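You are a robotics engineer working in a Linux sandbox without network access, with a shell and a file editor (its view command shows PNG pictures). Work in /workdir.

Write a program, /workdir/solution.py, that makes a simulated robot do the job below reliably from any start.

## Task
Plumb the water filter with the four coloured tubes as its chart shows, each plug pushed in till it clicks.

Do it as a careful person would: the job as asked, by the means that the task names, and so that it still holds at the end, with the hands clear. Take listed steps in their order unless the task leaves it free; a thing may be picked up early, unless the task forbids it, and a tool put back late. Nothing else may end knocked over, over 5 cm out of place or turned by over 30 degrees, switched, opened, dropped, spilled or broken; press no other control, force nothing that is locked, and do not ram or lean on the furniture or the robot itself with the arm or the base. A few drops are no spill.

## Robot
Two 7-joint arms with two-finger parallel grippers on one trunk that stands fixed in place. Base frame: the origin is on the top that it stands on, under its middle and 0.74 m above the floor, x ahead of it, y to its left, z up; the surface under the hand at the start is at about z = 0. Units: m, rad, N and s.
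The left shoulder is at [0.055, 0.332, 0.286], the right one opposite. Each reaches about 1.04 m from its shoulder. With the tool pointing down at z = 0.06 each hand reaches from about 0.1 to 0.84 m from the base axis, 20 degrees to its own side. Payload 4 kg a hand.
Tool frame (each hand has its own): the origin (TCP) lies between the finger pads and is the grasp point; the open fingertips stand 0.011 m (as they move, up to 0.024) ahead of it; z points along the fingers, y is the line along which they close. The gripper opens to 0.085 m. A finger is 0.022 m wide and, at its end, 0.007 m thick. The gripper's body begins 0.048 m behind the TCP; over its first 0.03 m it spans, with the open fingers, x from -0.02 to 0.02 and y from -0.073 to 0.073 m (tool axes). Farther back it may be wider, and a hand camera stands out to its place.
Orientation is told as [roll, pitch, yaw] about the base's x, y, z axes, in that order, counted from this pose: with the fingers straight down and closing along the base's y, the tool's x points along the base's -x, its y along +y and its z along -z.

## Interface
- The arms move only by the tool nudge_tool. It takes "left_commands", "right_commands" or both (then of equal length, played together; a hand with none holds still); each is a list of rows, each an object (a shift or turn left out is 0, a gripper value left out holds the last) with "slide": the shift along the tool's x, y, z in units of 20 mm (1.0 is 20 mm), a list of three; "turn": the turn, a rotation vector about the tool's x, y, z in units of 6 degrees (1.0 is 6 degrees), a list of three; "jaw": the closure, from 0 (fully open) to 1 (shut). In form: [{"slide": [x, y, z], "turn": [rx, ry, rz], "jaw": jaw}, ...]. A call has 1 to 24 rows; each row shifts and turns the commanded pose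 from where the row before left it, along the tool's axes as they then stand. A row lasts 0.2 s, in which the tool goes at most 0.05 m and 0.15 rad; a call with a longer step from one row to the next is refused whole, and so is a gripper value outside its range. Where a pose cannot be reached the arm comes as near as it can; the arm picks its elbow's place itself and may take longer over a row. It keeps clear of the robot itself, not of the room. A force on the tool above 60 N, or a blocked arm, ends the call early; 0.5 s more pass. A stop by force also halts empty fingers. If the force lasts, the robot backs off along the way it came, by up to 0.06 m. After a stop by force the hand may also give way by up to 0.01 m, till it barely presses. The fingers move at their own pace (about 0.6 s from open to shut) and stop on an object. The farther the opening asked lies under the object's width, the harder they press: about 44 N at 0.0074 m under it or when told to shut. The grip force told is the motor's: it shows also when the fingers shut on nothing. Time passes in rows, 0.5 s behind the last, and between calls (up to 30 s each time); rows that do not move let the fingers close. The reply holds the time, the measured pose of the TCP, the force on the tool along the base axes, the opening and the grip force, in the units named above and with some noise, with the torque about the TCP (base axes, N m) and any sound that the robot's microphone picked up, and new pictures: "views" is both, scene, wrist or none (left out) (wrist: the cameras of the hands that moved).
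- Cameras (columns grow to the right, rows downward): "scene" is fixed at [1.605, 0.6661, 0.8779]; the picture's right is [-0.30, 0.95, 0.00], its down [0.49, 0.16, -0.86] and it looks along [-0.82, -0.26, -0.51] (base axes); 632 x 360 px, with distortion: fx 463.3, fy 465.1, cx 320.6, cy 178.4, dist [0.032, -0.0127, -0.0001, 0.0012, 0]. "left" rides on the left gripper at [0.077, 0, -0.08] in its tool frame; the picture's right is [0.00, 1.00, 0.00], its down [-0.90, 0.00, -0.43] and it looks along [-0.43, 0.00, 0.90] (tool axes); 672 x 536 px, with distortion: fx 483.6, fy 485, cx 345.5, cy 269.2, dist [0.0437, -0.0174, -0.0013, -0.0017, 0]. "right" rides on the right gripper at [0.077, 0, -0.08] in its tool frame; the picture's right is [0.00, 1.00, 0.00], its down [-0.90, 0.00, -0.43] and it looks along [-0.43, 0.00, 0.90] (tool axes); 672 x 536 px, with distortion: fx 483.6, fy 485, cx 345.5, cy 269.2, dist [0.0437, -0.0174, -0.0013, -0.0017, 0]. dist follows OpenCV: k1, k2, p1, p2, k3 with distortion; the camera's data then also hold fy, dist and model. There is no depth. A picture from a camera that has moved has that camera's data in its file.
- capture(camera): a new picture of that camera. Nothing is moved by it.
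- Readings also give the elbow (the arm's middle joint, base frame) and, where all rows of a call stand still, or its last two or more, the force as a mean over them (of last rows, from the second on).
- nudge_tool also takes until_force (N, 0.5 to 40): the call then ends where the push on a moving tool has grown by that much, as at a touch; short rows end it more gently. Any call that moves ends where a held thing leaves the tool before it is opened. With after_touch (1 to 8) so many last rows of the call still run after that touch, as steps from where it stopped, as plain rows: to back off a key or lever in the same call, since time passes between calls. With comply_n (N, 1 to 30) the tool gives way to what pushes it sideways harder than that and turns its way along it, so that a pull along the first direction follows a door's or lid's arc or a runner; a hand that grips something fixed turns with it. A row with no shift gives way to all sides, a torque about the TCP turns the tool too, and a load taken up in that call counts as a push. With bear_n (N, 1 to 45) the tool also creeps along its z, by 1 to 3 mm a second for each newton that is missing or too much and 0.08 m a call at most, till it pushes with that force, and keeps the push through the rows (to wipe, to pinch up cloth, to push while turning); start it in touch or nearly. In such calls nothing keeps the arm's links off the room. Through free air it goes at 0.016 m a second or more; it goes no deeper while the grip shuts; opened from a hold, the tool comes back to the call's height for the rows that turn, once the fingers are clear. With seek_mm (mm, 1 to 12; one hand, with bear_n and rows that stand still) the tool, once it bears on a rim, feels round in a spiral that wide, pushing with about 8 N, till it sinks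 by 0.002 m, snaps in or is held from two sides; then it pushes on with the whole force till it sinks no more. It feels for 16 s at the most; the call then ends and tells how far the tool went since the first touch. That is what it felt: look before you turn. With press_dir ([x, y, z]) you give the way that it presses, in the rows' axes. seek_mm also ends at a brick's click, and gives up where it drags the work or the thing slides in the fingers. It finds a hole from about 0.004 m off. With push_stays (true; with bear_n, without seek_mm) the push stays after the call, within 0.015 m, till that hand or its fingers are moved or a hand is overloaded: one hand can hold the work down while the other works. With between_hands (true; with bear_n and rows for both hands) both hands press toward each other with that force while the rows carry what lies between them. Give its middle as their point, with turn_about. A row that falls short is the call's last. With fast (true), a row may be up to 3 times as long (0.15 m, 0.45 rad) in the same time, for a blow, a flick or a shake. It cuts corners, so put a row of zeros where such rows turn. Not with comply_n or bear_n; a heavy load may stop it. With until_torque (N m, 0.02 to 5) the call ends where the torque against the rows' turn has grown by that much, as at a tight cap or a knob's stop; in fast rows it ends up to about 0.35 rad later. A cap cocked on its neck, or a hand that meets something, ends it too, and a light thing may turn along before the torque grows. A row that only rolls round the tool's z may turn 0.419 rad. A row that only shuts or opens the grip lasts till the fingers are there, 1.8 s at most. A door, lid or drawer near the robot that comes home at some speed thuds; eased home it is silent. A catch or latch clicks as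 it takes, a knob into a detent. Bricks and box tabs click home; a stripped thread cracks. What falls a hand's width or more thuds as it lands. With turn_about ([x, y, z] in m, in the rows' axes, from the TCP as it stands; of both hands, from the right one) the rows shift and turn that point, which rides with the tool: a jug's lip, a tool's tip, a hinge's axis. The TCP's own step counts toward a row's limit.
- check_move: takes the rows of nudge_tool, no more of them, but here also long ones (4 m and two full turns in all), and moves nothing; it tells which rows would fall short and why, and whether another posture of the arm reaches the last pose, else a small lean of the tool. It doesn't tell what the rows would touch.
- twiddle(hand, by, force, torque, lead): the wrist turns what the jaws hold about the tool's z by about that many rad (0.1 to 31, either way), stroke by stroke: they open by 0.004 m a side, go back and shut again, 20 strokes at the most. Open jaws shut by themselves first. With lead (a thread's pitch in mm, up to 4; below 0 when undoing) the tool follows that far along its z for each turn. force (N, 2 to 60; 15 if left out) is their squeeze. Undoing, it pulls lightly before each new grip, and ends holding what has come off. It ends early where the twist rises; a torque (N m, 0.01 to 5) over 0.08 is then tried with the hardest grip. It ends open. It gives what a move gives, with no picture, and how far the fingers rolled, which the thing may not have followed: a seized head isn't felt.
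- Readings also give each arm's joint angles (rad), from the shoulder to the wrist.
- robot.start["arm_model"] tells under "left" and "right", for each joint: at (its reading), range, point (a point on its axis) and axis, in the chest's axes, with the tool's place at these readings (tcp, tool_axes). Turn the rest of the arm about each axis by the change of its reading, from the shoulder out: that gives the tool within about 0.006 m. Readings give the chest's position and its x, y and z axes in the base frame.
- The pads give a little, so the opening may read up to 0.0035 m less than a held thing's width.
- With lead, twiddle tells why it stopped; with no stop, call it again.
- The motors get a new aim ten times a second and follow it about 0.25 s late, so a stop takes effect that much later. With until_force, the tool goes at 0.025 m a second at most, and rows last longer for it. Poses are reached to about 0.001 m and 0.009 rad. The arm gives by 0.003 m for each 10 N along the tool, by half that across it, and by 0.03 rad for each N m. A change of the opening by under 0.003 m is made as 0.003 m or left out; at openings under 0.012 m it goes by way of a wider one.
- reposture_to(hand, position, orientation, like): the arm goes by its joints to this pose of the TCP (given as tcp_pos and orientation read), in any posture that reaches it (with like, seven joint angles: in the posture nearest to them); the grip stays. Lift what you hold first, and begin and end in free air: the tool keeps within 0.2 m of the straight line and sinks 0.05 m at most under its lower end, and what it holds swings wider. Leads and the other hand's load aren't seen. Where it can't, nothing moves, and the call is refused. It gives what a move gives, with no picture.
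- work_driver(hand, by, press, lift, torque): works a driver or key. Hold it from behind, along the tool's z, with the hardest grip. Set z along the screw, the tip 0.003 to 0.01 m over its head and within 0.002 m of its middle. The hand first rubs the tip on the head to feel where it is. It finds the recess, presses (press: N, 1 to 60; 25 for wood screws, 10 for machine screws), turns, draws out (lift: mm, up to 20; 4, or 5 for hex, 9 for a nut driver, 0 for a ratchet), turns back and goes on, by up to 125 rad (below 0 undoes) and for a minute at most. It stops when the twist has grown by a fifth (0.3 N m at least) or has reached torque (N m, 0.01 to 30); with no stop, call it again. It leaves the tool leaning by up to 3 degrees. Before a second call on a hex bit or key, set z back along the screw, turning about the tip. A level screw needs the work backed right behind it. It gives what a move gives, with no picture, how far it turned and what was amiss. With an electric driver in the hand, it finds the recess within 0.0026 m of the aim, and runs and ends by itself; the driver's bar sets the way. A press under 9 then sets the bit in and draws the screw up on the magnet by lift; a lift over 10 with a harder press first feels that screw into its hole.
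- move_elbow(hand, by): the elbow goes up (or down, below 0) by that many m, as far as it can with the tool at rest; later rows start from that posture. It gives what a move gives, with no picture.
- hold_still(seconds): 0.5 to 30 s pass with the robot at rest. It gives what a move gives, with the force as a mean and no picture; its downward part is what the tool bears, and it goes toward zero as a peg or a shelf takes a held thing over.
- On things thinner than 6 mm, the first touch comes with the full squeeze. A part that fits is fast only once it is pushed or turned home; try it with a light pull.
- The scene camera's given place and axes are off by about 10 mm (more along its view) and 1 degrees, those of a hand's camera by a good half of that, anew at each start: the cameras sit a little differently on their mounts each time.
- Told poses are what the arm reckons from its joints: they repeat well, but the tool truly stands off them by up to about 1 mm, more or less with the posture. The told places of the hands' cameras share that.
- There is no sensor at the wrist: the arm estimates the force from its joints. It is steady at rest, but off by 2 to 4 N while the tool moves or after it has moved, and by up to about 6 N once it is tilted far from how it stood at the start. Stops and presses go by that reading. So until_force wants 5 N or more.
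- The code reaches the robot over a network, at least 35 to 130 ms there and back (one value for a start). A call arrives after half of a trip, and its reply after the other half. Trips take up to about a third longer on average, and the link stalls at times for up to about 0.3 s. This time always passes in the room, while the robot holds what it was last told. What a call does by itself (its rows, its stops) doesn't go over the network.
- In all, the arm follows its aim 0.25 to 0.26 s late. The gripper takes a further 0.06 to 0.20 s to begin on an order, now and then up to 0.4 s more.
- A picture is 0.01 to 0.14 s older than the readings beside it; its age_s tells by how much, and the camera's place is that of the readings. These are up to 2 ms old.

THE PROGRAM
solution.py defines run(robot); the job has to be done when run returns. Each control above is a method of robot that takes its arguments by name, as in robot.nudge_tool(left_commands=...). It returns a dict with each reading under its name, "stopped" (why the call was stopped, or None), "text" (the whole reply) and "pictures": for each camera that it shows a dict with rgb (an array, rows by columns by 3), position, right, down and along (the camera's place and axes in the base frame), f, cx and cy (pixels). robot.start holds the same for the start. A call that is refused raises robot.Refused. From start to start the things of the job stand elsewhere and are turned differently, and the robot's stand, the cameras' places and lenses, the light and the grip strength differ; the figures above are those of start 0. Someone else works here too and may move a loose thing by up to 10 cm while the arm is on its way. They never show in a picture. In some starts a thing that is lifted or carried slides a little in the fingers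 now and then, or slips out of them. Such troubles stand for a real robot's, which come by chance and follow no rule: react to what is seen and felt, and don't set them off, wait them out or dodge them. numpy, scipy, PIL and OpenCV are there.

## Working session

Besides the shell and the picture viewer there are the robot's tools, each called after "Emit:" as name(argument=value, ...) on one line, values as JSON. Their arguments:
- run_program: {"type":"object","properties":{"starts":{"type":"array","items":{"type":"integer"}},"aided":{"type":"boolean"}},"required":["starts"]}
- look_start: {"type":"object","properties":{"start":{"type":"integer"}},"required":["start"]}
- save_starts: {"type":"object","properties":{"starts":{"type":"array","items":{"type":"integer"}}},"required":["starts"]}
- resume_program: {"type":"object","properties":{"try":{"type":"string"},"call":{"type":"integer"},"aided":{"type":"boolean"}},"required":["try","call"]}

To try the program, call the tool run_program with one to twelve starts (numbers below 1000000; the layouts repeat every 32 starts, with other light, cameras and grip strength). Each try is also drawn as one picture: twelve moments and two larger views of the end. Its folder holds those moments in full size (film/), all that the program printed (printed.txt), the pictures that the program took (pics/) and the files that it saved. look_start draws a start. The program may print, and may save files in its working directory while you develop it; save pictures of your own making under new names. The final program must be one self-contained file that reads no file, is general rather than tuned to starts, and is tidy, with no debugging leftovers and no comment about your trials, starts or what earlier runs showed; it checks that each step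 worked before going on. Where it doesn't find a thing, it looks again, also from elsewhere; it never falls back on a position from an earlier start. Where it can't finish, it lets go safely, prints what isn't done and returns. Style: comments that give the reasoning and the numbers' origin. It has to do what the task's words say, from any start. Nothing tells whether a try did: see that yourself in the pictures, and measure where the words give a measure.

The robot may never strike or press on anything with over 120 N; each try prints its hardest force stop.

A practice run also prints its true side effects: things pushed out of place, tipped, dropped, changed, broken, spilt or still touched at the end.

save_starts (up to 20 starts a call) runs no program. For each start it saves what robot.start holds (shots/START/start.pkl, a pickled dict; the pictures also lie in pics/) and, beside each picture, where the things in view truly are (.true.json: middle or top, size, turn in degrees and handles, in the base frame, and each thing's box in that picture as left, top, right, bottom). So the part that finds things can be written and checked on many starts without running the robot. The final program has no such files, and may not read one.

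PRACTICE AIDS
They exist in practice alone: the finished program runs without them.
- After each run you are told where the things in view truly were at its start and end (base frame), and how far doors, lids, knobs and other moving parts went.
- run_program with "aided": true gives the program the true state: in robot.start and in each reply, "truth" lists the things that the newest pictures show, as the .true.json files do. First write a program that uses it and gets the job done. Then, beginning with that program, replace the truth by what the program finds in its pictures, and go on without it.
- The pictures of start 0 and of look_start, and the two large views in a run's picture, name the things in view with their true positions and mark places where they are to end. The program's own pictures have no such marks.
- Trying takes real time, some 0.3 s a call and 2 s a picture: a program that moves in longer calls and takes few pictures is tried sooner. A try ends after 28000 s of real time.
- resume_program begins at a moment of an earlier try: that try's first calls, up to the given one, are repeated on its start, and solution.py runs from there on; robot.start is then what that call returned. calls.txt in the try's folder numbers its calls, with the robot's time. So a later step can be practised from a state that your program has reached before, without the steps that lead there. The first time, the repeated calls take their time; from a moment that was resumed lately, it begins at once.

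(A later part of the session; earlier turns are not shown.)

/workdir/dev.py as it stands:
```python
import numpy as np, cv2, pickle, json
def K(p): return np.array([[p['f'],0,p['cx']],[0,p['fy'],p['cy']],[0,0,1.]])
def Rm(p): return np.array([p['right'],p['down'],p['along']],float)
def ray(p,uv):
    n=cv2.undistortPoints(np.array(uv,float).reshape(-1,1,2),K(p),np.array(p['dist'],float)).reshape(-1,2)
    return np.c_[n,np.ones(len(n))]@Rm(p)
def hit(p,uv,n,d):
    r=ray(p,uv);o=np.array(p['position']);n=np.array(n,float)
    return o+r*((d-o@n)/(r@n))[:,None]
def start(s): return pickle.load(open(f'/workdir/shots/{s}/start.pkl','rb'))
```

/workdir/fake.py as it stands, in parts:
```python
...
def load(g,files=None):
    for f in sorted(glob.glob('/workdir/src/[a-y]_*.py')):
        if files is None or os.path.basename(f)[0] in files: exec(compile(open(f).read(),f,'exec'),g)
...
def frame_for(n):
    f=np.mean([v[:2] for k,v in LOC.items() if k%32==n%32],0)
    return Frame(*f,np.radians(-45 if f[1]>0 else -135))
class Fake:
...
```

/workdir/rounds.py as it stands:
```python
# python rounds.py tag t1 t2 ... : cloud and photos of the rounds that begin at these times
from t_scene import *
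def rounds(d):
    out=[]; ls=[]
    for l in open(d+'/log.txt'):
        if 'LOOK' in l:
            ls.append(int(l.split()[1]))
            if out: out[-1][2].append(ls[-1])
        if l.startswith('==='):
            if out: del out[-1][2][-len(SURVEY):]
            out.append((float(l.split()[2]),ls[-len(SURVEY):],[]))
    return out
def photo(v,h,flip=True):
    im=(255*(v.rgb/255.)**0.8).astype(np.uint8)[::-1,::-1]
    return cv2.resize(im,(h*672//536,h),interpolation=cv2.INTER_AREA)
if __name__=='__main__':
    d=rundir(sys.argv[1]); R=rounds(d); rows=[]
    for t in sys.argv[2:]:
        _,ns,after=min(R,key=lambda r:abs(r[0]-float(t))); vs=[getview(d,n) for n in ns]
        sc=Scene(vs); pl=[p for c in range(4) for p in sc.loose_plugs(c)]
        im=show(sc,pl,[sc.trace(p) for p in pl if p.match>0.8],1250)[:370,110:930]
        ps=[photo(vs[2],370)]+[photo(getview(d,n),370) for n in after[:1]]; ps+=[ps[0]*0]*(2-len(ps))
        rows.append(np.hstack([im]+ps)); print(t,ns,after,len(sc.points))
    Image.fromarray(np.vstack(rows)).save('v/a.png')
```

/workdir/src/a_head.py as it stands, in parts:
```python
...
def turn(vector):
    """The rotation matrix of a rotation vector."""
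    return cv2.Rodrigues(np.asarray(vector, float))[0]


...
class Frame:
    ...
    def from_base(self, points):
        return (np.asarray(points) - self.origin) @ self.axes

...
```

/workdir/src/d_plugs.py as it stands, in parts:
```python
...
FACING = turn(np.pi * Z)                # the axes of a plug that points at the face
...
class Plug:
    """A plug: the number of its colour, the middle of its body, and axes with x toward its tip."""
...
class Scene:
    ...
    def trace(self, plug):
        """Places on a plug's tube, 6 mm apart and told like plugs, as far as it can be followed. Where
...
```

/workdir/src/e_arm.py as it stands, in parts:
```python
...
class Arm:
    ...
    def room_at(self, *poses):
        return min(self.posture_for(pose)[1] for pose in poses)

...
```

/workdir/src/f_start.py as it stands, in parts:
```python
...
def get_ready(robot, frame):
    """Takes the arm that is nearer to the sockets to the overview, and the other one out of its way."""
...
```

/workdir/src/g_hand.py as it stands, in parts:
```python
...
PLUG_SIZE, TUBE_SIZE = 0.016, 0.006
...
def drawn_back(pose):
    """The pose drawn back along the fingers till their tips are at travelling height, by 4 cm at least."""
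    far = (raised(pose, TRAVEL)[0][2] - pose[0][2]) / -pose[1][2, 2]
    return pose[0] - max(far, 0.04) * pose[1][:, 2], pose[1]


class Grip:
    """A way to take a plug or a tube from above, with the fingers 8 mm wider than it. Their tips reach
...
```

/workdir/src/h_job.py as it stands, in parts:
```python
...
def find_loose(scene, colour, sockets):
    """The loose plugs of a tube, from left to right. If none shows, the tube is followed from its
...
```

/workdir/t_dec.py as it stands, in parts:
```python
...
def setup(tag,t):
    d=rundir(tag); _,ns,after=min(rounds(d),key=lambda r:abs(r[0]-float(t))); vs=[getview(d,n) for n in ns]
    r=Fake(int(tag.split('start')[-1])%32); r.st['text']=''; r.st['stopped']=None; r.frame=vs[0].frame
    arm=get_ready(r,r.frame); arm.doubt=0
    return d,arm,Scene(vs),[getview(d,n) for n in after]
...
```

```bash
cd /workdir && grep -v Trace runs/019_start25/log.txt | grep -B100 -m1 'File' | tail -14 | cut -c1-260; echo; grep -B100 -m1 'File' runs/019_start16/log.txt | tail -12 | cut -c1-260; python rounds.py 019_start28 47 384; cat fake.py | head -80
```

```text
rims [0, 1, 2, 3]
CAL 0.54235 -0.45187 3.92475 -0.00747 -0.00274 -0.00132 0.00207 -0.00163 -0.00413 0.126
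   . 21 t34 repost p [91.3, -118.7, 89.8] off [-0.1, 0.3, 0.1] [-0.1, -0.0, 0.0] F [-2.0, -2.1, -1.0] w 0.0853 q [-0.69, 0.46, -0.21, 2.19, -0.36, 0.49, -1.35] room 0.077 
   . 22 t36 repost p [91.2, -118.7, 89.8] off [-0.2, 0.4, 0.1] [-0.1, -0.0, 0.0] F [-0.5, -0.5, -1.7] w 0.0853 q [-0.5, 0.45, 0.04, 2.2, -0.56, 0.54, -1.15] room 0.075 
   . 23 t39 rows12 p [130.4, -201.0, 430.7] off [0.4, -1.0, 0.7] [0.1, -0.5, -0.3] F [-1.8, 0.1, -2.2] w 0.0853 q [-1.05, -0.52, 0.35, 2.33, -0.95, 1.37, -1.37] room 0.043 
   . 24 LOOK
   . 25 t40 repost p [130.4, -201.0, 430.2] off [0.2, -0.5, -0.1] [0.1, -0.1, 0.0] F [-1.8, 1.6, -1.0] w 0.0853 q [-1.36, -0.47, 0.21, 2.33, -0.98, 1.54, -1.25] room 0.044 
   . 26 t42 repost p [130.5, -200.5, 430.3] off [0.3, -0.0, -0.0] [0.0, -0.2, 0.0] F [-1.8, 1.3, -4.5] w 0.0853 q [-1.75, -0.44, 0.01, 2.32, -1.0, 1.73, -1.13] room 0.045 
   . 27 t45 rows12 p [121.1, -209.7, 249.2] off [1.1, 0.3, -0.8] [-0.3, 0.1, -0.0] F [0.6, 1.8, 0.0] w 0.0853 q [-2.05, -0.62, -1.34, 2.0, -0.4, 1.33, -1.49] room 0.088 
   . 28 t46 rows1 p [120.8, -209.8, 249.5] off [0.3, 0.0, -0.1] [-0.1, 0.3, -0.1] F [0.9, 1.4, -0.2] w 0.0853 q [-2.05, -0.62, -1.33, 2.01, -0.4, 1.33, -1.49] room 0.088 
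   . 29 LOOK
   . 30 t48 rows5 p [170.0, -89.4, 250.1] off [-0.0, 0.6, 0.1] [0.0, 0.0, -0.1] F [0.6, -1.1, 1.0] w 0.0853 q [-2.59, -0.62, -1.62, 1.81, -0.43, 1.29, -1.29] room 0.107 
   . 31 LOOK
  File "solution.py", line 727, in reposture

   . 17 t24 rows12 p [130.2, -200.5, 430.2] off [0.2, -0.5, 0.2] [0.2, -0.0, 0.1] F [2.7, 1.3, -2.1] w 0.0851 q [-1.09, -0.5, 0.33, 2.33, -0.96, 1.4, -1.34] room 0.042 
   . 18 LOOK
   . 19 t25 repost p [130.3, -200.2, 429.8] off [0.2, -0.0, -0.3] [0.1, -0.1, 0.1] F [1.2, -0.1, -0.4] w 0.0851 q [-1.34, -0.47, 0.22, 2.33, -0.99, 1.53, -1.25] room 0.043 
   . 20 t27 repost p [130.2, -200.3, 429.9] off [0.1, -0.1, -0.2] [0.1, -0.1, 0.1] F [1.6, 0.1, -0.6] w 0.0851 q [-1.61, -0.45, 0.09, 2.33, -1.0, 1.66, -1.17] room 0.043 
   . 21 t30 rows12 p [119.6, -210.0, 249.5] off [-0.4, -0.0, -0.5] [-0.1, -0.3, 0.1] F [-0.1, 0.9, 0.6] w 0.0851 q [-2.01, -0.52, -1.42, 2.0, -0.31, 1.28, -1.64] room 0.084 
   . 22 t31 rows1 p [119.8, -210.1, 249.7] off [0.0, -0.1, -0.1] [0.1, 0.1, 0.0] F [0.5, 1.8, 1.3] w 0.0851 q [-2.0, -0.52, -1.42, 2.0, -0.31, 1.28, -1.64] room 0.085 
   . 23 LOOK
   . 24 t32 rows5 p [171.0, -89.4, 250.2] off [1.0, 0.6, 0.2] [-0.2, 0.1, -0.0] F [0.2, 0.5, 1.5] w 0.0851 q [-2.61, -0.55, -1.72, 1.81, -0.35, 1.25, -1.38] room 0.103 
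   . 25 LOOK
   . 26 t34 repost p [170.3, -89.4, 250.4] off [-0.2, 0.3, 0.3] [-0.0, 0.0, 0.0] F [-0.4, 0.1, 0.8] w 0.0851 q [-2.59, -0.74, -1.47, 1.8, -0.56, 1.38, -1.14] room 0.078 
Traceback (most recent call last):
  File "solution.py", line 727, in reposture
47 [29, 31, 33, 35, 37] [40, 51] 42397
384 [260, 262, 264, 266, 268] [] 47483
# kinematic stand-in for the robot, for testing the motion planning offline
import sys,time,os,pickle,glob
import numpy as np
def load(g,files=None):
    for f in sorted(glob.glob('/workdir/src/[a-y]_*.py')):
        if files is None or os.path.basename(f)[0] in files: exec(compile(open(f).read(),f,'exec'),g)
load(globals())
from dev import start
np.set_printoptions(precision=3,suppress=True,linewidth=200)
LOC={**pickle.load(open('/workdir/loc0.pkl','rb')),**pickle.load(open('/workdir/loc1.pkl','rb'))}
def frame_for(n):
    f=np.mean([v[:2] for k,v in LOC.items() if k%32==n%32],0)
    return Frame(*f,np.radians(-45 if f[1]>0 else -135))
class Fake:
    class Refused(Exception): pass
    def __init__(s,n):
        s.start=start(n); s.st=dict(s.start); s.frame=frame_for(n)
        s.k={d:Arm(s,d) for d in('left','right')}; s.f={d:Arm(s,d) for d in('left','right')}
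        for a in s.f.values(): a.set_frame(s.frame)
        s.q={d:s.k[d].joints for d in s.k}; s.aim={d:s.k[d].pose for d in s.k}; s.log=[]; s.calls=0; s.reposts=0
    def reply(s):
        s.st=dict(s.st); s.calls+=1
        for d in s.k:
            p,A=s.k[d].chain(s.q[d])[0]
            s.st[d+'_tcp_pos']=list(p); s.st[d+'_orientation']=list(Rotation.from_matrix(A@TOOL_DOWN).as_euler('xyz')); s.st[d+'_joint angles']=list(s.q[d])
        return s.st
    def nudge_tool(s,left_commands=None,right_commands=None,**k):
        d='left' if left_commands else 'right'
        for r in left_commands or right_commands:
            p,A=s.aim[d]; s.aim[d]=(p+A@np.array(r.get('slide',[0,0,0]))*0.02,A@turn(np.array(r.get('turn',[0,0,0]))*np.radians(6)))
            s.q[d]=np.clip(s.k[d].solve(s.q[d],s.aim[d],4)[0],*s.k[d].limits.T); s.log.append(s.f[d].room(s.q[d]))
        return s.reply()
    def reposture_to(s,hand,position,orientation,like):
        s.aim[hand]=(np.array(position),Rotation.from_euler('xyz',orientation).as_matrix()@TOOL_DOWN); s.reposts+=1
        q=s.k[hand].solve(np.array(like),s.aim[hand],5)[0]
        for t in np.linspace(s.q[hand],q,5): s.log.append(s.f[hand].room(t))
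        s.q[hand]=q; return s.reply()
```

View /workdir/v/a.png

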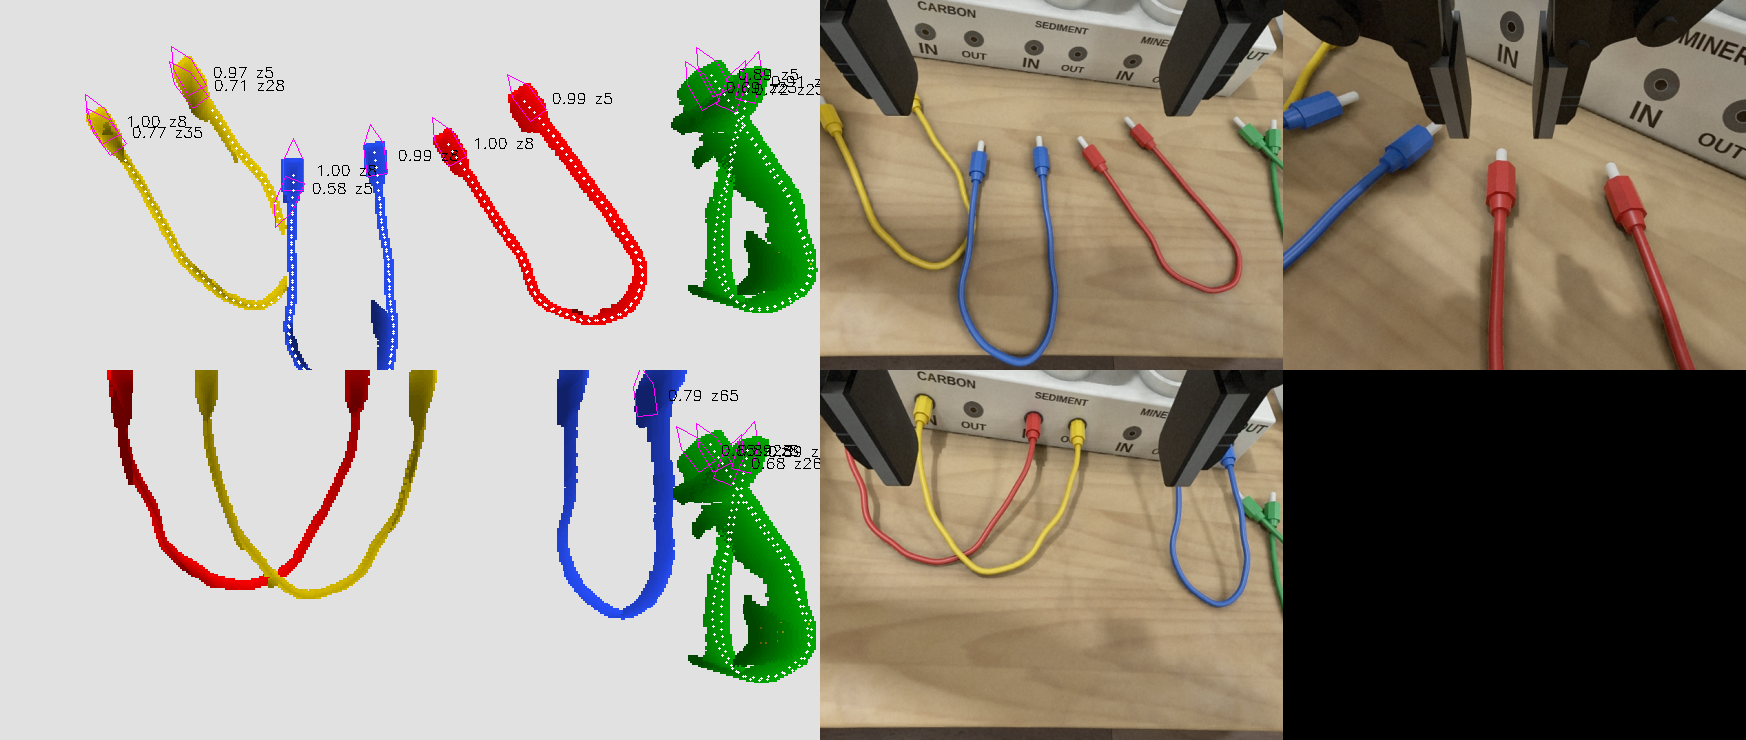

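```bash
cd /workdir && cat t_dec.py; cat > t_r.py <<'E'
from t_dec import *
d,arm,scene,after=setup('019_start28',384)
print(arm.limits, arm.joint_points[1])
pl=find_loose(scene,2,[2,5])
for p in pl:
    print(P(p))
    for place in [p]+scene.trace(p)[::4]:
        out=[]
        for tilt,roll in ((0,0),(18,0),(-18,0),(-35,0),(35,0),(0,12),(0,25),(0,-25),(-18,20),(18,20),(-18,-20),(18,-20)):
            rs=[]
            for flip in (False,True):
                g=Grip(place,TUBE_SIZE,tilt,roll,back=0,flip=flip); rs.append(arm.room_at(g.pose,drawn_back(g.pose)))
            out.append('%d,%d:%s'%(tilt,roll,'/'.join('-' if r<-0.5 else '%.0f'%(1000*r) for r in rs)))
        print('  ',P(place)[:32],*out)
E
python t_r.py
```

```text
# offline decisions on a saved round
from rounds import *
import fake
exec(open('src/z_try.py').read().split('def spy')[0].replace('''    with open("log.txt", "a") as f:\n        f.write(''','    print(('). replace(' + "\\n")','))'),fake.__dict__)
def setup(tag,t):
    d=rundir(tag); _,ns,after=min(rounds(d),key=lambda r:abs(r[0]-float(t))); vs=[getview(d,n) for n in ns]
    r=Fake(int(tag.split('start')[-1])%32); r.st['text']=''; r.st['stopped']=None; r.frame=vs[0].frame
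    arm=get_ready(r,r.frame); arm.doubt=0
    return d,arm,Scene(vs),[getview(d,n) for n in after]
CHART=[0,1,2,0,1,2,3,3]
if __name__=='__main__':
  for t in sys.argv[2:]:
    d,arm,sc,after=setup(sys.argv[1],t); t0=time.time()
    tube,plug,socket=next_step(arm,sc,[Tube(c,CHART) for c in range(4)]); print('==>',t,P(plug),socket,'%.1f s'%(time.time()-t0))
    if after: sc.add(after[0])
    g,gap=best_grip(arm,sc,plug_grips(plug)); print('P1',g and (g.lean,g.sink),gap)
    if gap<0:
        g,gap=best_grip(arm,sc,handles(sc,plug)); print('P2',P(g.thing),g.size,g.lean,g.sink,gap); free_place(arm,sc,plug,g,tube.rest(sc),0.03); print('%.1f s'%(time.time()-t0))
[[-3.054  3.054]
 [-2.199  2.199]
 [-3.054  3.054]
 [ 0.3    2.531]
 [-3.054  3.054]
 [-2.042  2.042]
 [-3.054  3.054]] [-0.225 -0.422  0.286]
  loose <g 69.5 284.0 14.0 yaw -15.0 pitch 0.0 m0.89> <g 72.5 285.1 6.8 yaw -21.0 pitch 0.9 m0.83>
  loose <g 68.0 260.0 8.0 yaw 30.0 pitch 0.0 m0.89> <g 66.3 257.2 9.5 yaw 34.6 pitch -3.8 m0.88>
<g 66.3 257.2 9.5 yaw 34.6 pitch -3.8 m0.88>
   <g 66.3 257.2 9.5 yaw 34.6 pitch 0,0:-/- 18,0:-/-62 -18,0:-58/- -35,0:-65/- 35,0:-/-65 0,12:-22/- 0,25:22/- 0,-25:-/-63 -18,20:-11/- 18,20:-/-151 -18,-20:-39/- 18,-20:-/-54
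   <g 92.1 276.0 12.1 yaw 30.7 pitc 0,0:-/- 18,0:-/-114 -18,0:-60/- -35,0:-65/- 35,0:-/-72 0,12:-/- 0,25:-12/- 0,-25:-/-66 -18,20:17/- 18,20:-/- -18,-20:-/- 18,-20:-/-56
   <g 113.4 287.7 10.2 yaw 34.4 pit 0,0:-/- 18,0:-/-97 -18,0:-61/- -35,0:-61/- 35,0:-/-59 0,12:-/- 0,25:-33/- 0,-25:-/-77 -18,20:17/- 18,20:-/- -18,-20:-/- 18,-20:-/-60
   <g 133.3 301.1 10.0 yaw 34.8 pit 0,0:-/- 18,0:-/-132 -18,0:-63/- -35,0:-61/- 35,0:-/-57 0,12:-/- 0,25:-/- 0,-25:-/- -18,20:7/- 18,20:-/- -18,-20:-/- 18,-20:-/-70
   <g 153.0 314.7 9.9 yaw 32.0 pitc 0,0:-/- 18,0:-/- -18,0:-/- -35,0:-60/- 35,0:-/-101 0,12:-/- 0,25:-/- 0,-25:-/- -18,20:-14/- 18,20:-/- -18,-20:-/- 18,-20:-/-76
   <g 174.8 324.7 6.7 yaw 17.1 pitc 0,0:-/- 18,0:-/- -18,0:-/- -35,0:-/- 35,0:-/- 0,12:-/- 0,25:-/- 0,-25:-/- -18,20:-/- 18,20:-/- -18,-20:-/- 18,-20:-/-
   <g 197.8 331.5 5.6 yaw 15.6 pitc 0,0:-/- 18,0:-/- -18,0:-/- -35,0:-/- 35,0:-/- 0,12:-/- 0,25:-/- 0,-25:-/- -18,20:-40/- 18,20:-/- -18,-20:-/- 18,-20:-/-176
   <g 221.7 334.6 4.3 yaw -11.0 pit 0,0:-/- 18,0:-/- -18,0:-/- -35,0:-/- 35,0:-/- 0,12:-/- 0,25:-/- 0,-25:-/- -18,20:-/- 18,20:-/- -18,-20:-/- 18,-20:-/-
   <g 241.4 318.5 3.1 yaw -64.6 pit 0,0:-/- 18,0:-/- -18,0:-/- -35,0:-/- 35,0:-/- 0,12:-/- 0,25:-/- 0,-25:-/- -18,20:-/- 18,20:-/- -18,-20:-/- 18,-20:-/-
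   <g 246.5 294.0 5.7 yaw -91.8 pit 0,0:-/- 18,0:-/- -18,0:-/- -35,0:-/-8 35,0:-8/- 0,12:-/- 0,25:-/- 0,-25:-/- -18,20:-/- 18,20:-/- -18,-20:-/- 18,-20:-/-
   <g 236.4 271.3 9.3 yaw -136.3 pi 0,0:-/- 18,0:-/- -18,0:-/- -35,0:-/-32 35,0:-66/- 0,12:-/- 0,25:-/- 0,-25:-/- -18,20:-/- 18,20:-/- -18,-20:-/- 18,-20:-/-
   <g 214.3 260.5 15.3 yaw -166.3 p 0,0:-/- 18,0:-/- -18,0:-/- -35,0:-/-58 35,0:-198/- 0,12:-/- 0,25:-/- 0,-25:-/- -18,20:-/8 18,20:-/- -18,-20:-/- 18,-20:-128/-
   <g 190.1 258.7 15.8 yaw 176.2 pi 0,0:-/- 18,0:-/- -18,0:-/- -35,0:-/- 35,0:-/- 0,12:-/- 0,25:-/25 0,-25:-145/- -18,20:-/2 18,20:-/- -18,-20:-/- 18,-20:-5/-
   <g 166.5 262.7 10.8 yaw 166.0 pi 0,0:-/- 18,0:-/- -18,0:-/- -35,0:-/- 35,0:-/- 0,12:-/-60 0,25:-/9 0,-25:-23/- -18,20:-/-63 18,20:-/1 -18,-20:1/- 18,-20:-63/-
   <g 144.1 270.0 5.4 yaw 163.3 pit 0,0:-/- 18,0:-/- -18,0:-/- -35,0:-/- 35,0:-/- 0,12:-/-58 0,25:-/12 0,-25:-18/- -18,20:-/-59 18,20:-/5 -18,-20:5/- 18,-20:-59/-
   <g 120.7 275.1 4.6 yaw 168.0 pit 0,0:-/- 18,0:-/- -18,0:-/- -35,0:-/- 35,0:-/- 0,12:-/-44 0,25:-/20 0,-25:-10/- -18,20:-/-56 18,20:-/-5 -18,-20:-5/- 18,-20:-35/-
   <g 97.5 281.3 6.3 yaw 168.4 pitc 0,0:-/- 18,0:-/- -18,0:-/- -35,0:-/- 35,0:-/- 0,12:-/-45 0,25:-/16 0,-25:-32/- -18,20:-/-60 18,20:-/-3 -18,-20:-3/- 18,-20:-59/-
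   <g 73.7 284.9 6.4 yaw 169.6 pitc 0,0:-/- 18,0:-/- -18,0:-/- -35,0:-/- 35,0:-/- 0,12:-/-60 0,25:-/1 0,-25:-32/- -18,20:-/-61 18,20:-/-2 -18,-20:-8/- 18,-20:-60/-
<g 72.5 285.1 6.8 yaw -21.0 pitch 0.9 m0.83>
   <g 72.5 285.1 6.8 yaw -21.0 pitc 0,0:-/- 18,0:-/- -18,0:-/- -35,0:-/- 35,0:-/- 0,12:-60/- 0,25:-19/- 0,-25:-/-35 -18,20:-63/- 18,20:13/- -18,-20:-/-10 18,-20:-/-63
   <g 103.4 277.0 9.3 yaw -8.4 pitc 0,0:-/- 18,0:-/- -18,0:-/- -35,0:-/- 35,0:-/- 0,12:-59/- 0,25:14/- 0,-25:-/-32 -18,20:-61/- 18,20:-5/- -18,-20:-/-4 18,-20:-/-59
   <g 127.1 272.3 6.2 yaw -7.3 pitc 0,0:-/- 18,0:-/- -18,0:-/- -35,0:-/- 35,0:-/- 0,12:-/- 0,25:24/- 0,-25:-/15 -18,20:-7/- 18,20:-/- -18,-20:-/- 18,-20:-/-25
   <g 150.8 269.1 4.5 yaw -10.3 pit 0,0:-/- 18,0:-/- -18,0:-/- -35,0:-/- 35,0:-/- 0,12:-49/- 0,25:23/- 0,-25:-/17 -18,20:-57/- 18,20:-/- -18,-20:-/- 18,-20:-/-28
   <g 174.7 266.5 5.2 yaw -3.7 pitc 0,0:-/- 18,0:-/- -18,0:-/- -35,0:-/- 35,0:-/- 0,12:-/- 0,25:24/- 0,-25:-/-145 -18,20:-2/- 18,20:-/- -18,-20:-/- 18,-20:-/-22
   <g 198.6 264.9 6.1 yaw 0.4 pitch 0,0:-/- 18,0:-/- -18,0:-/- -35,0:-62/- 35,0:-/-62 0,12:-/- 0,25:21/- 0,-25:-/-140 -18,20:7/- 18,20:-/- -18,-20:-/- 18,-20:-/-169
   <g 222.5 267.6 6.7 yaw 15.4 pitc 0,0:-/- 18,0:-/- -18,0:-/- -35,0:-61/- 35,0:-/-177 0,12:-/- 0,25:-/- 0,-25:-/- -18,20:20/- 18,20:-/- -18,-20:-/- 18,-20:-/-82
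   <g 243.3 280.2 8.2 yaw 54.4 pitc 0,0:-/- 18,0:-/-60 -18,0:-33/- -35,0:31/- 35,0:-/-65 0,12:-/- 0,25:-/- 0,-25:-/- -18,20:-8/- 18,20:-/- -18,-20:-/- 18,-20:-/-14
   <g 246.3 305.8 5.7 yaw 109.4 pit 0,0:-/- 18,0:-/- -18,0:-/- -35,0:-/- 35,0:-/- 0,12:-/- 0,25:-/- 0,-25:-/- -18,20:-/- 18,20:-/- -18,-20:-/- 18,-20:-/-
   <g 232.5 326.9 4.6 yaw 133.4 pit 0,0:-/- 18,0:-/- -18,0:-/- -35,0:-/- 35,0:-/- 0,12:-/- 0,25:-/- 0,-25:-/- -18,20:-/- 18,20:-/- -18,-20:-/- 18,-20:-/-
   <g 210.3 337.7 3.3 yaw -179.9 pi 0,0:-/- 18,0:-/- -18,0:-/- -35,0:-/- 35,0:-/- 0,12:-/- 0,25:-/- 0,-25:-/- -18,20:-/-63 18,20:-/- -18,-20:-/- 18,-20:-62/-
   <g 186.4 328.7 4.5 yaw -156.5 pi 0,0:-/- 18,0:-/- -18,0:-/- -35,0:-/- 35,0:-/- 0,12:-/- 0,25:-/- 0,-25:-/- -18,20:-/- 18,20:-/- -18,-20:-/- 18,-20:-/-
   <g 163.6 321.6 7.6 yaw -160.3 pi 0,0:-/- 18,0:-/- -18,0:-/- -35,0:-/-62 35,0:-226/- 0,12:-/- 0,25:-/- 0,-25:-/- -18,20:-/-27 18,20:-/- -18,-20:-/- 18,-20:-136/-
   <g 142.1 310.8 6.3 yaw -148.4 pi 0,0:-/- 18,0:-142/- -18,0:-/-60 -35,0:-/-59 35,0:-85/- 0,12:-/- 0,25:-/- 0,-25:-/- -18,20:-/9 18,20:-/- -18,-20:-/- 18,-20:-58/-
   <g 122.1 297.5 5.9 yaw -145.8 pi 0,0:-/- 18,0:-132/- -18,0:-/-62 -35,0:-/-61 35,0:-62/- 0,12:-/- 0,25:-/- 0,-25:-/- -18,20:-/8 18,20:-/- -18,-20:-/- 18,-20:-58/-
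   <g 103.0 282.8 6.3 yaw -144.4 pi 0,0:-/- 18,0:-99/- -18,0:-/-61 -35,0:-/-62 35,0:-62/- 0,12:-/- 0,25:-/- 0,-25:-/- -18,20:-/15 18,20:-/- -18,-20:-/- 18,-20:-59/-
   <g 82.0 271.2 9.4 yaw -149.5 pit 0,0:-/- 18,0:-113/- -18,0:-/-61 -35,0:-/-65 35,0:-72/- 0,12:-/- 0,25:-/-8 0,-25:-65/- -18,20:-/15 18,20:-/- -18,-20:-/- 18,-20:-59/-
   <g 61.9 258.0 9.3 yaw -144.1 pit 0,0:-/- 18,0:-62/- -18,0:-/-57 -35,0:-/-65 35,0:-65/- 0,12:-/-32 0,25:-/15 0,-25:-66/- -18,20:-/-8 18,20:-155/- -18,-20:-/-45 18,-20:-58/-
```

```bash
cd /workdir && cat dev.py | head -40; ls shots | tr '\n' ' '; cat > t_r2.py <<'E'
from fake import *
import json
for n in range(32):
    ds=[d for d in glob.glob('shots/*') if d.split('/')[-1].isdigit() and int(d.split('/')[-1])%32==n]
    things={}
    for f in glob.glob(ds[0]+'/**/*.true.json',recursive=True):
        j=json.load(open(f)); 
        for t in (j if isinstance(j,list) else j.get('things',j)):
            if 'plug' in t['name']: things[t['name'],tuple(np.round(t['middle'],2))]=t
    fr=frame_for(n); r=Fake(n); r.st['text']=''; r.st['stopped']=None
    arm=get_ready(r,fr); arm.doubt=0
    out=[]
    for (name,_),t in things.items():
        m=fr.from_base(t['middle']); yaw=np.radians(t['turn'] if 'turn' in t else t['turn_deg'])-fr.numbers[2]-np.pi/2
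        yaw=(yaw+np.pi/2)%np.pi-np.pi/2
        p=Plug(0,m,FACING@turn(yaw*Z))
        ok=[roll for roll in (0,7,-7,14,-14,21,-21,28) if arm.room_at((g:=Grip(p,roll=roll)).pose,drawn_back(g.pose))>0.003]
        if not ok or ok[0]!=0: out.append('%s(%.0f,%.0f,%.0f°):%s'%(name[0],*(1000*m[:2]),np.degrees(yaw),ok[:1]))
    print(n,arm.side[0],len(things),*out)
E
python t_r2.py
```

```text
import numpy as np, cv2, pickle, json
def K(p): return np.array([[p['f'],0,p['cx']],[0,p['fy'],p['cy']],[0,0,1.]])
def Rm(p): return np.array([p['right'],p['down'],p['along']],float)
def ray(p,uv):
    n=cv2.undistortPoints(np.array(uv,float).reshape(-1,1,2),K(p),np.array(p['dist'],float)).reshape(-1,2)
    return np.c_[n,np.ones(len(n))]@Rm(p)
def hit(p,uv,n,d):
    r=ray(p,uv);o=np.array(p['position']);n=np.array(n,float)
    return o+r*((d-o@n)/(r@n))[:,None]
def start(s): return pickle.load(open(f'/workdir/shots/{s}/start.pkl','rb'))
0 1 10 107 109 11 12 123 13 14 15 16 17 18 19 2 20 21 22 23 24 25 26 27 28 29 3 30 31 32 33 34 35 36 37 38 39 4 40 41 42 43 44 45 46 47 48 49 5 50 51 52 53 54 55 56 57 58 59 6 60 61 62 63 65 7 75 77 8 9 91 97 Traceback (most recent call last):
  File "/workdir/t_r2.py", line 9, in <module>
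    if 'plug' in t['name']: things[t['name'],tuple(np.round(t['middle'],2))]=t
                                                            ~^^^^^^^^^^
KeyError: 'middle'
```

```bash
cd /workdir && f=$(find shots/28 -name '*scene*.true.json'); head -c 900 $f
```

```text
{"time_s": 0.0, "things": [{"name": "red tube", "centre": [0.755, 0.437, 0.004], "corners": [[0.811, 0.4, 0.003], [0.822, 0.457, 0.003], [0.675, 0.489, 0.008], [0.657, 0.419, 0.008]], "top_z": 0.008, "box": [321, 247, 361, 305]}, {"name": "red tube plug", "centre": [0.635, 0.423, 0.008], "size": [0.016, 0.016, 0.049], "yaw": 78.0, "tilt": 90, "foot_top_z": [0.0, 0.016], "box": [337, 234, 344, 248]}, {"name": "red tube plug", "centre": [0.653, 0.492, 0.008], "size": [0.016, 0.016, 0.049], "yaw": 83.0, "tilt": 90, "foot_top_z": [0.0, 0.016], "box": [359, 242, 365, 257]}, {"name": "yellow tube", "centre": [0.549, 0.253, 0.004], "corners": [[0.617, 0.221, 0.003], [0.619, 0.264, 0.003], [0.471, 0.311, 0.008], [0.451, 0.234, 0.008]], "top_z": 0.008, "box": [276, 187, 314, 233]}, {"name": "yellow tube plug", "centre": [0.429, 0.239, 0.008], "size": [0.016, 0.016, 0.049], "yaw": 78.0, "tilt": 90
```

```bash
cd /workdir && sed -i "s/t\['middle'\]/t['centre']/g; s/t\['turn'\] if 'turn' in t else t\['turn_deg'\]/t['yaw']/" t_r2.py && sed -i 's/-np.pi\/2$//' t_r2.py && sed -i "s/yaw=np.radians(t\['yaw'\])-fr.numbers\[2\]/yaw=np.radians(t['yaw'])-fr.numbers[2]-np.pi\/2/" t_r2.py && python t_r2.py
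```

```text
0 l 8 r(137,40,113°):[-7] r(106,114,113°):[] y(76,-137,106°):[7] g(130,177,98°):[] g(119,256,98°):[]
1 l 8 r(133,15,74°):[] y(72,-266,94°):[7] y(68,-186,94°):[7] g(123,60,81°):[] g(135,140,81°):[] b(72,-56,109°):[14]
2 l 8 r(79,34,111°):[] r(51,109,111°):[] g(127,147,91°):[] g(125,227,91°):[] b(30,-120,90°):[21] b(29,-40,90°):[21]
3 l 8 r(70,26,66°):[7] r(102,99,66°):[] g(71,149,86°):[] g(77,229,86°):[]
4 l 8 r(71,49,95°):[] r(64,128,95°):[] g(62,182,91°):[] g(60,262,91°):[]
5 l 8 r(125,82,90°):[] g(204,63,111°):[-21] g(174,142,109°):[]
6 l 8 r(48,32,69°):[7] r(78,107,69°):[] y(58,-241,91°):[7] y(56,-161,91°):[7] g(178,76,80°):[] g(192,155,80°):[] b(56,-99,83°):[7] b(66,-21,83°):[7]
7 l 8 r(121,31,94°):[] g(83,196,72°):[] g(108,273,72°):[] b(70,-85,89°):[7] b(68,-5,91°):[7]
8 r 8 g(101,168,124°):[] g(57,234,124°):[] b(68,-142,103°):[7] b(50,-64,103°):[14]
9 l 8 r(87,18,99°):[] r(76,98,99°):[] g(107,165,85°):[] g(115,245,85°):[] b(62,-131,96°):[7] b(54,-51,96°):[14]
10 r 8 g(42,98,104°):[] g(23,176,104°):[] b(37,-85,89°):[21] b(37,-5,90°):[21]
11 l 8 r(40,33,77°):[] r(59,111,77°):[] y(54,-228,86°):[7] y(59,-148,86°):[7] g(42,155,78°):[] g(58,233,78°):[] b(114,51,89°):[]
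12 r 8 r(84,27,108°):[7] r(60,103,108°):[21] g(74,177,85°):[] g(81,256,85°):[] b(38,-132,100°):[21] b(24,-53,100°):[28]
13 l 8 r(68,17,78°):[7] r(85,95,78°):[] g(50,152,74°):[] g(73,229,74°):[] b(22,-150,70°):[21] b(50,-75,70°):[7]
14 r 8 r(53,46,96°):[14] r(44,126,96°):[21] g(96,168,92°):[] g(93,248,92°):[] b(54,-153,87°):[7] b(59,-73,86°):[7]
15 l 8 r(106,39,108°):[] r(81,115,108°):[] g(175,78,99°):[] g(161,177,90°):[] b(62,-120,77°):[7]
16 r 8 r(69,101,101°):[14] y(68,-240,112°):[14] y(39,-166,112°):[]
17 l 8 r(114,151,29°):[] r(140,156,56°):[] g(79,201,62°):[] g(121,268,58°):[] b(62,-12,97°):[7] b(47,68,97°):[]
18 l 8 r(49,12,99°):[] r(36,91,99°):[] g(74,200,66°):[] g(106,273,66°):[] b(106,74,94°):[]
19 l 8 r(84,14,92°):[] r(80,95,93°):[] y(67,-279,93°):[7] y(63,-199,93°):[7] g(73,61,82°):[] g(89,139,83°):[] b(72,-30,96°):[7]
20 l 8 r(40,62,65°):[14] r(73,135,65°):[] y(51,-206,75°):[7] g(99,199,101°):[] g(83,278,101°):[]
21 r 8 g(103,229,119°):[]
22 r 8 y(54,-255,88°):[7] y(58,-175,88°):[7] g(49,131,55°):[7] g(93,197,56°):[14]
23 l 8 r(92,26,97°):[] r(80,95,102°):[] y(33,-221,67°):[14] g(74,198,52°):[] g(136,255,48°):[] b(82,67,88°):[]
24 l 8 r(130,15,82°):[] g(69,187,113°):[] g(38,260,113°):[] b(59,-123,107°):[14] b(31,-48,109°):[]
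25 r 8 r(74,39,108°):[14] y(66,-231,93°):[7] y(61,-152,92°):[7] g(39,199,62°):[14] g(77,270,62°):[] b(26,-90,77°):[21] b(53,-15,76°):[7]
26 r 8 g(58,207,108°):[] g(32,283,108°):[] b(71,-102,91°):[7] b(70,-21,91°):[7]
27 l 8 r(82,40,94°):[] r(77,120,94°):[] g(51,154,88°):[] g(53,234,88°):[] b(58,-111,103°):[14] b(38,-33,104°):[21]
28 l 8 r(114,49,123°):[] r(78,110,128°):[] y(99,-227,123°):[14] y(59,-159,124°):[] g(61,258,121°):[] g(65,290,79°):[]
29 r 8 y(67,-245,94°):[7] y(61,-165,95°):[7] g(111,161,98°):[] g(100,240,98°):[]
30 l 8 r(74,10,123°):[] r(30,78,123°):[] g(52,174,125°):[] g(7,239,125°):[] b(31,-141,108°):[] b(6,-66,108°):[]
31 l 8 r(67,24,110°):[] r(41,99,110°):[] g(169,165,128°):[] g(120,228,128°):[] b(51,-100,86°):[14] b(56,-20,86°):[7]
```

```bash
cd /workdir && sed -i 's/yaw=(yaw+np.pi\/2)%np.pi$/yaw=(yaw+np.pi\/2)%np.pi-np.pi\/2/' t_r2.py && python t_r2.py
```

```text
0 l 8 r(106,114,23°):[14] g(130,177,8°):[21] g(119,256,8°):[28]
1 l 8 g(135,140,-9°):[7]
2 l 8 r(51,109,21°):[7] g(127,147,1°):[14] g(125,227,1°):[28]
3 l 8 g(71,149,-4°):[7] g(77,229,-4°):[21]
4 l 8 g(62,182,1°):[7] g(60,262,1°):[21]
5 l 8 g(204,63,21°):[] g(174,142,19°):[]
6 l 8 g(192,155,-10°):[14]
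7 l 8 g(83,196,-18°):[7] g(108,273,-18°):[21]
8 r 8 y(132,-218,-30°):[-21] y(172,-149,-30°):[-7] g(57,234,34°):[7]
9 l 8 g(107,165,-5°):[7] g(115,245,-5°):[21]
10 r 8 y(129,-240,-20°):[-21] y(156,-163,-20°):[-7]
11 l 8 g(58,233,-12°):[14]
12 r 8 y(102,-229,-5°):[-14]
13 l 8 g(73,229,-16°):[14]
14 r 8
15 l 8 r(81,115,18°):[7] g(175,78,9°):[14] g(161,177,0°):[21]
16 r 8 y(68,-240,22°):[-7]
17 l 8 g(121,268,-32°):[14]
18 l 8 g(74,200,-24°):[7] g(106,273,-24°):[21]
19 l 8 g(89,139,-7°):[7]
20 l 8 g(99,199,11°):[21] g(83,278,11°):[]
21 r 8
22 r 8 y(54,-255,-2°):[-14]
23 l 8 r(80,95,12°):[7] g(136,255,-42°):[14]
24 l 8 g(69,187,23°):[28] g(38,260,23°):[]
25 r 8 y(66,-231,3°):[-14]
26 r 8 y(130,-228,11°):[-7] g(32,283,18°):[7]
27 l 8 r(77,120,4°):[7] g(51,154,-2°):[7] g(53,234,-2°):[21]
28 l 8 r(114,49,33°):[7] r(78,110,38°):[21] g(61,258,31°):[] g(65,290,-11°):[28]
29 r 8 y(67,-245,4°):[-14]
30 l 8 r(30,78,33°):[7] g(52,174,35°):[] g(7,239,35°):[]
31 l 8 g(169,165,38°):[] g(120,228,38°):[]
```

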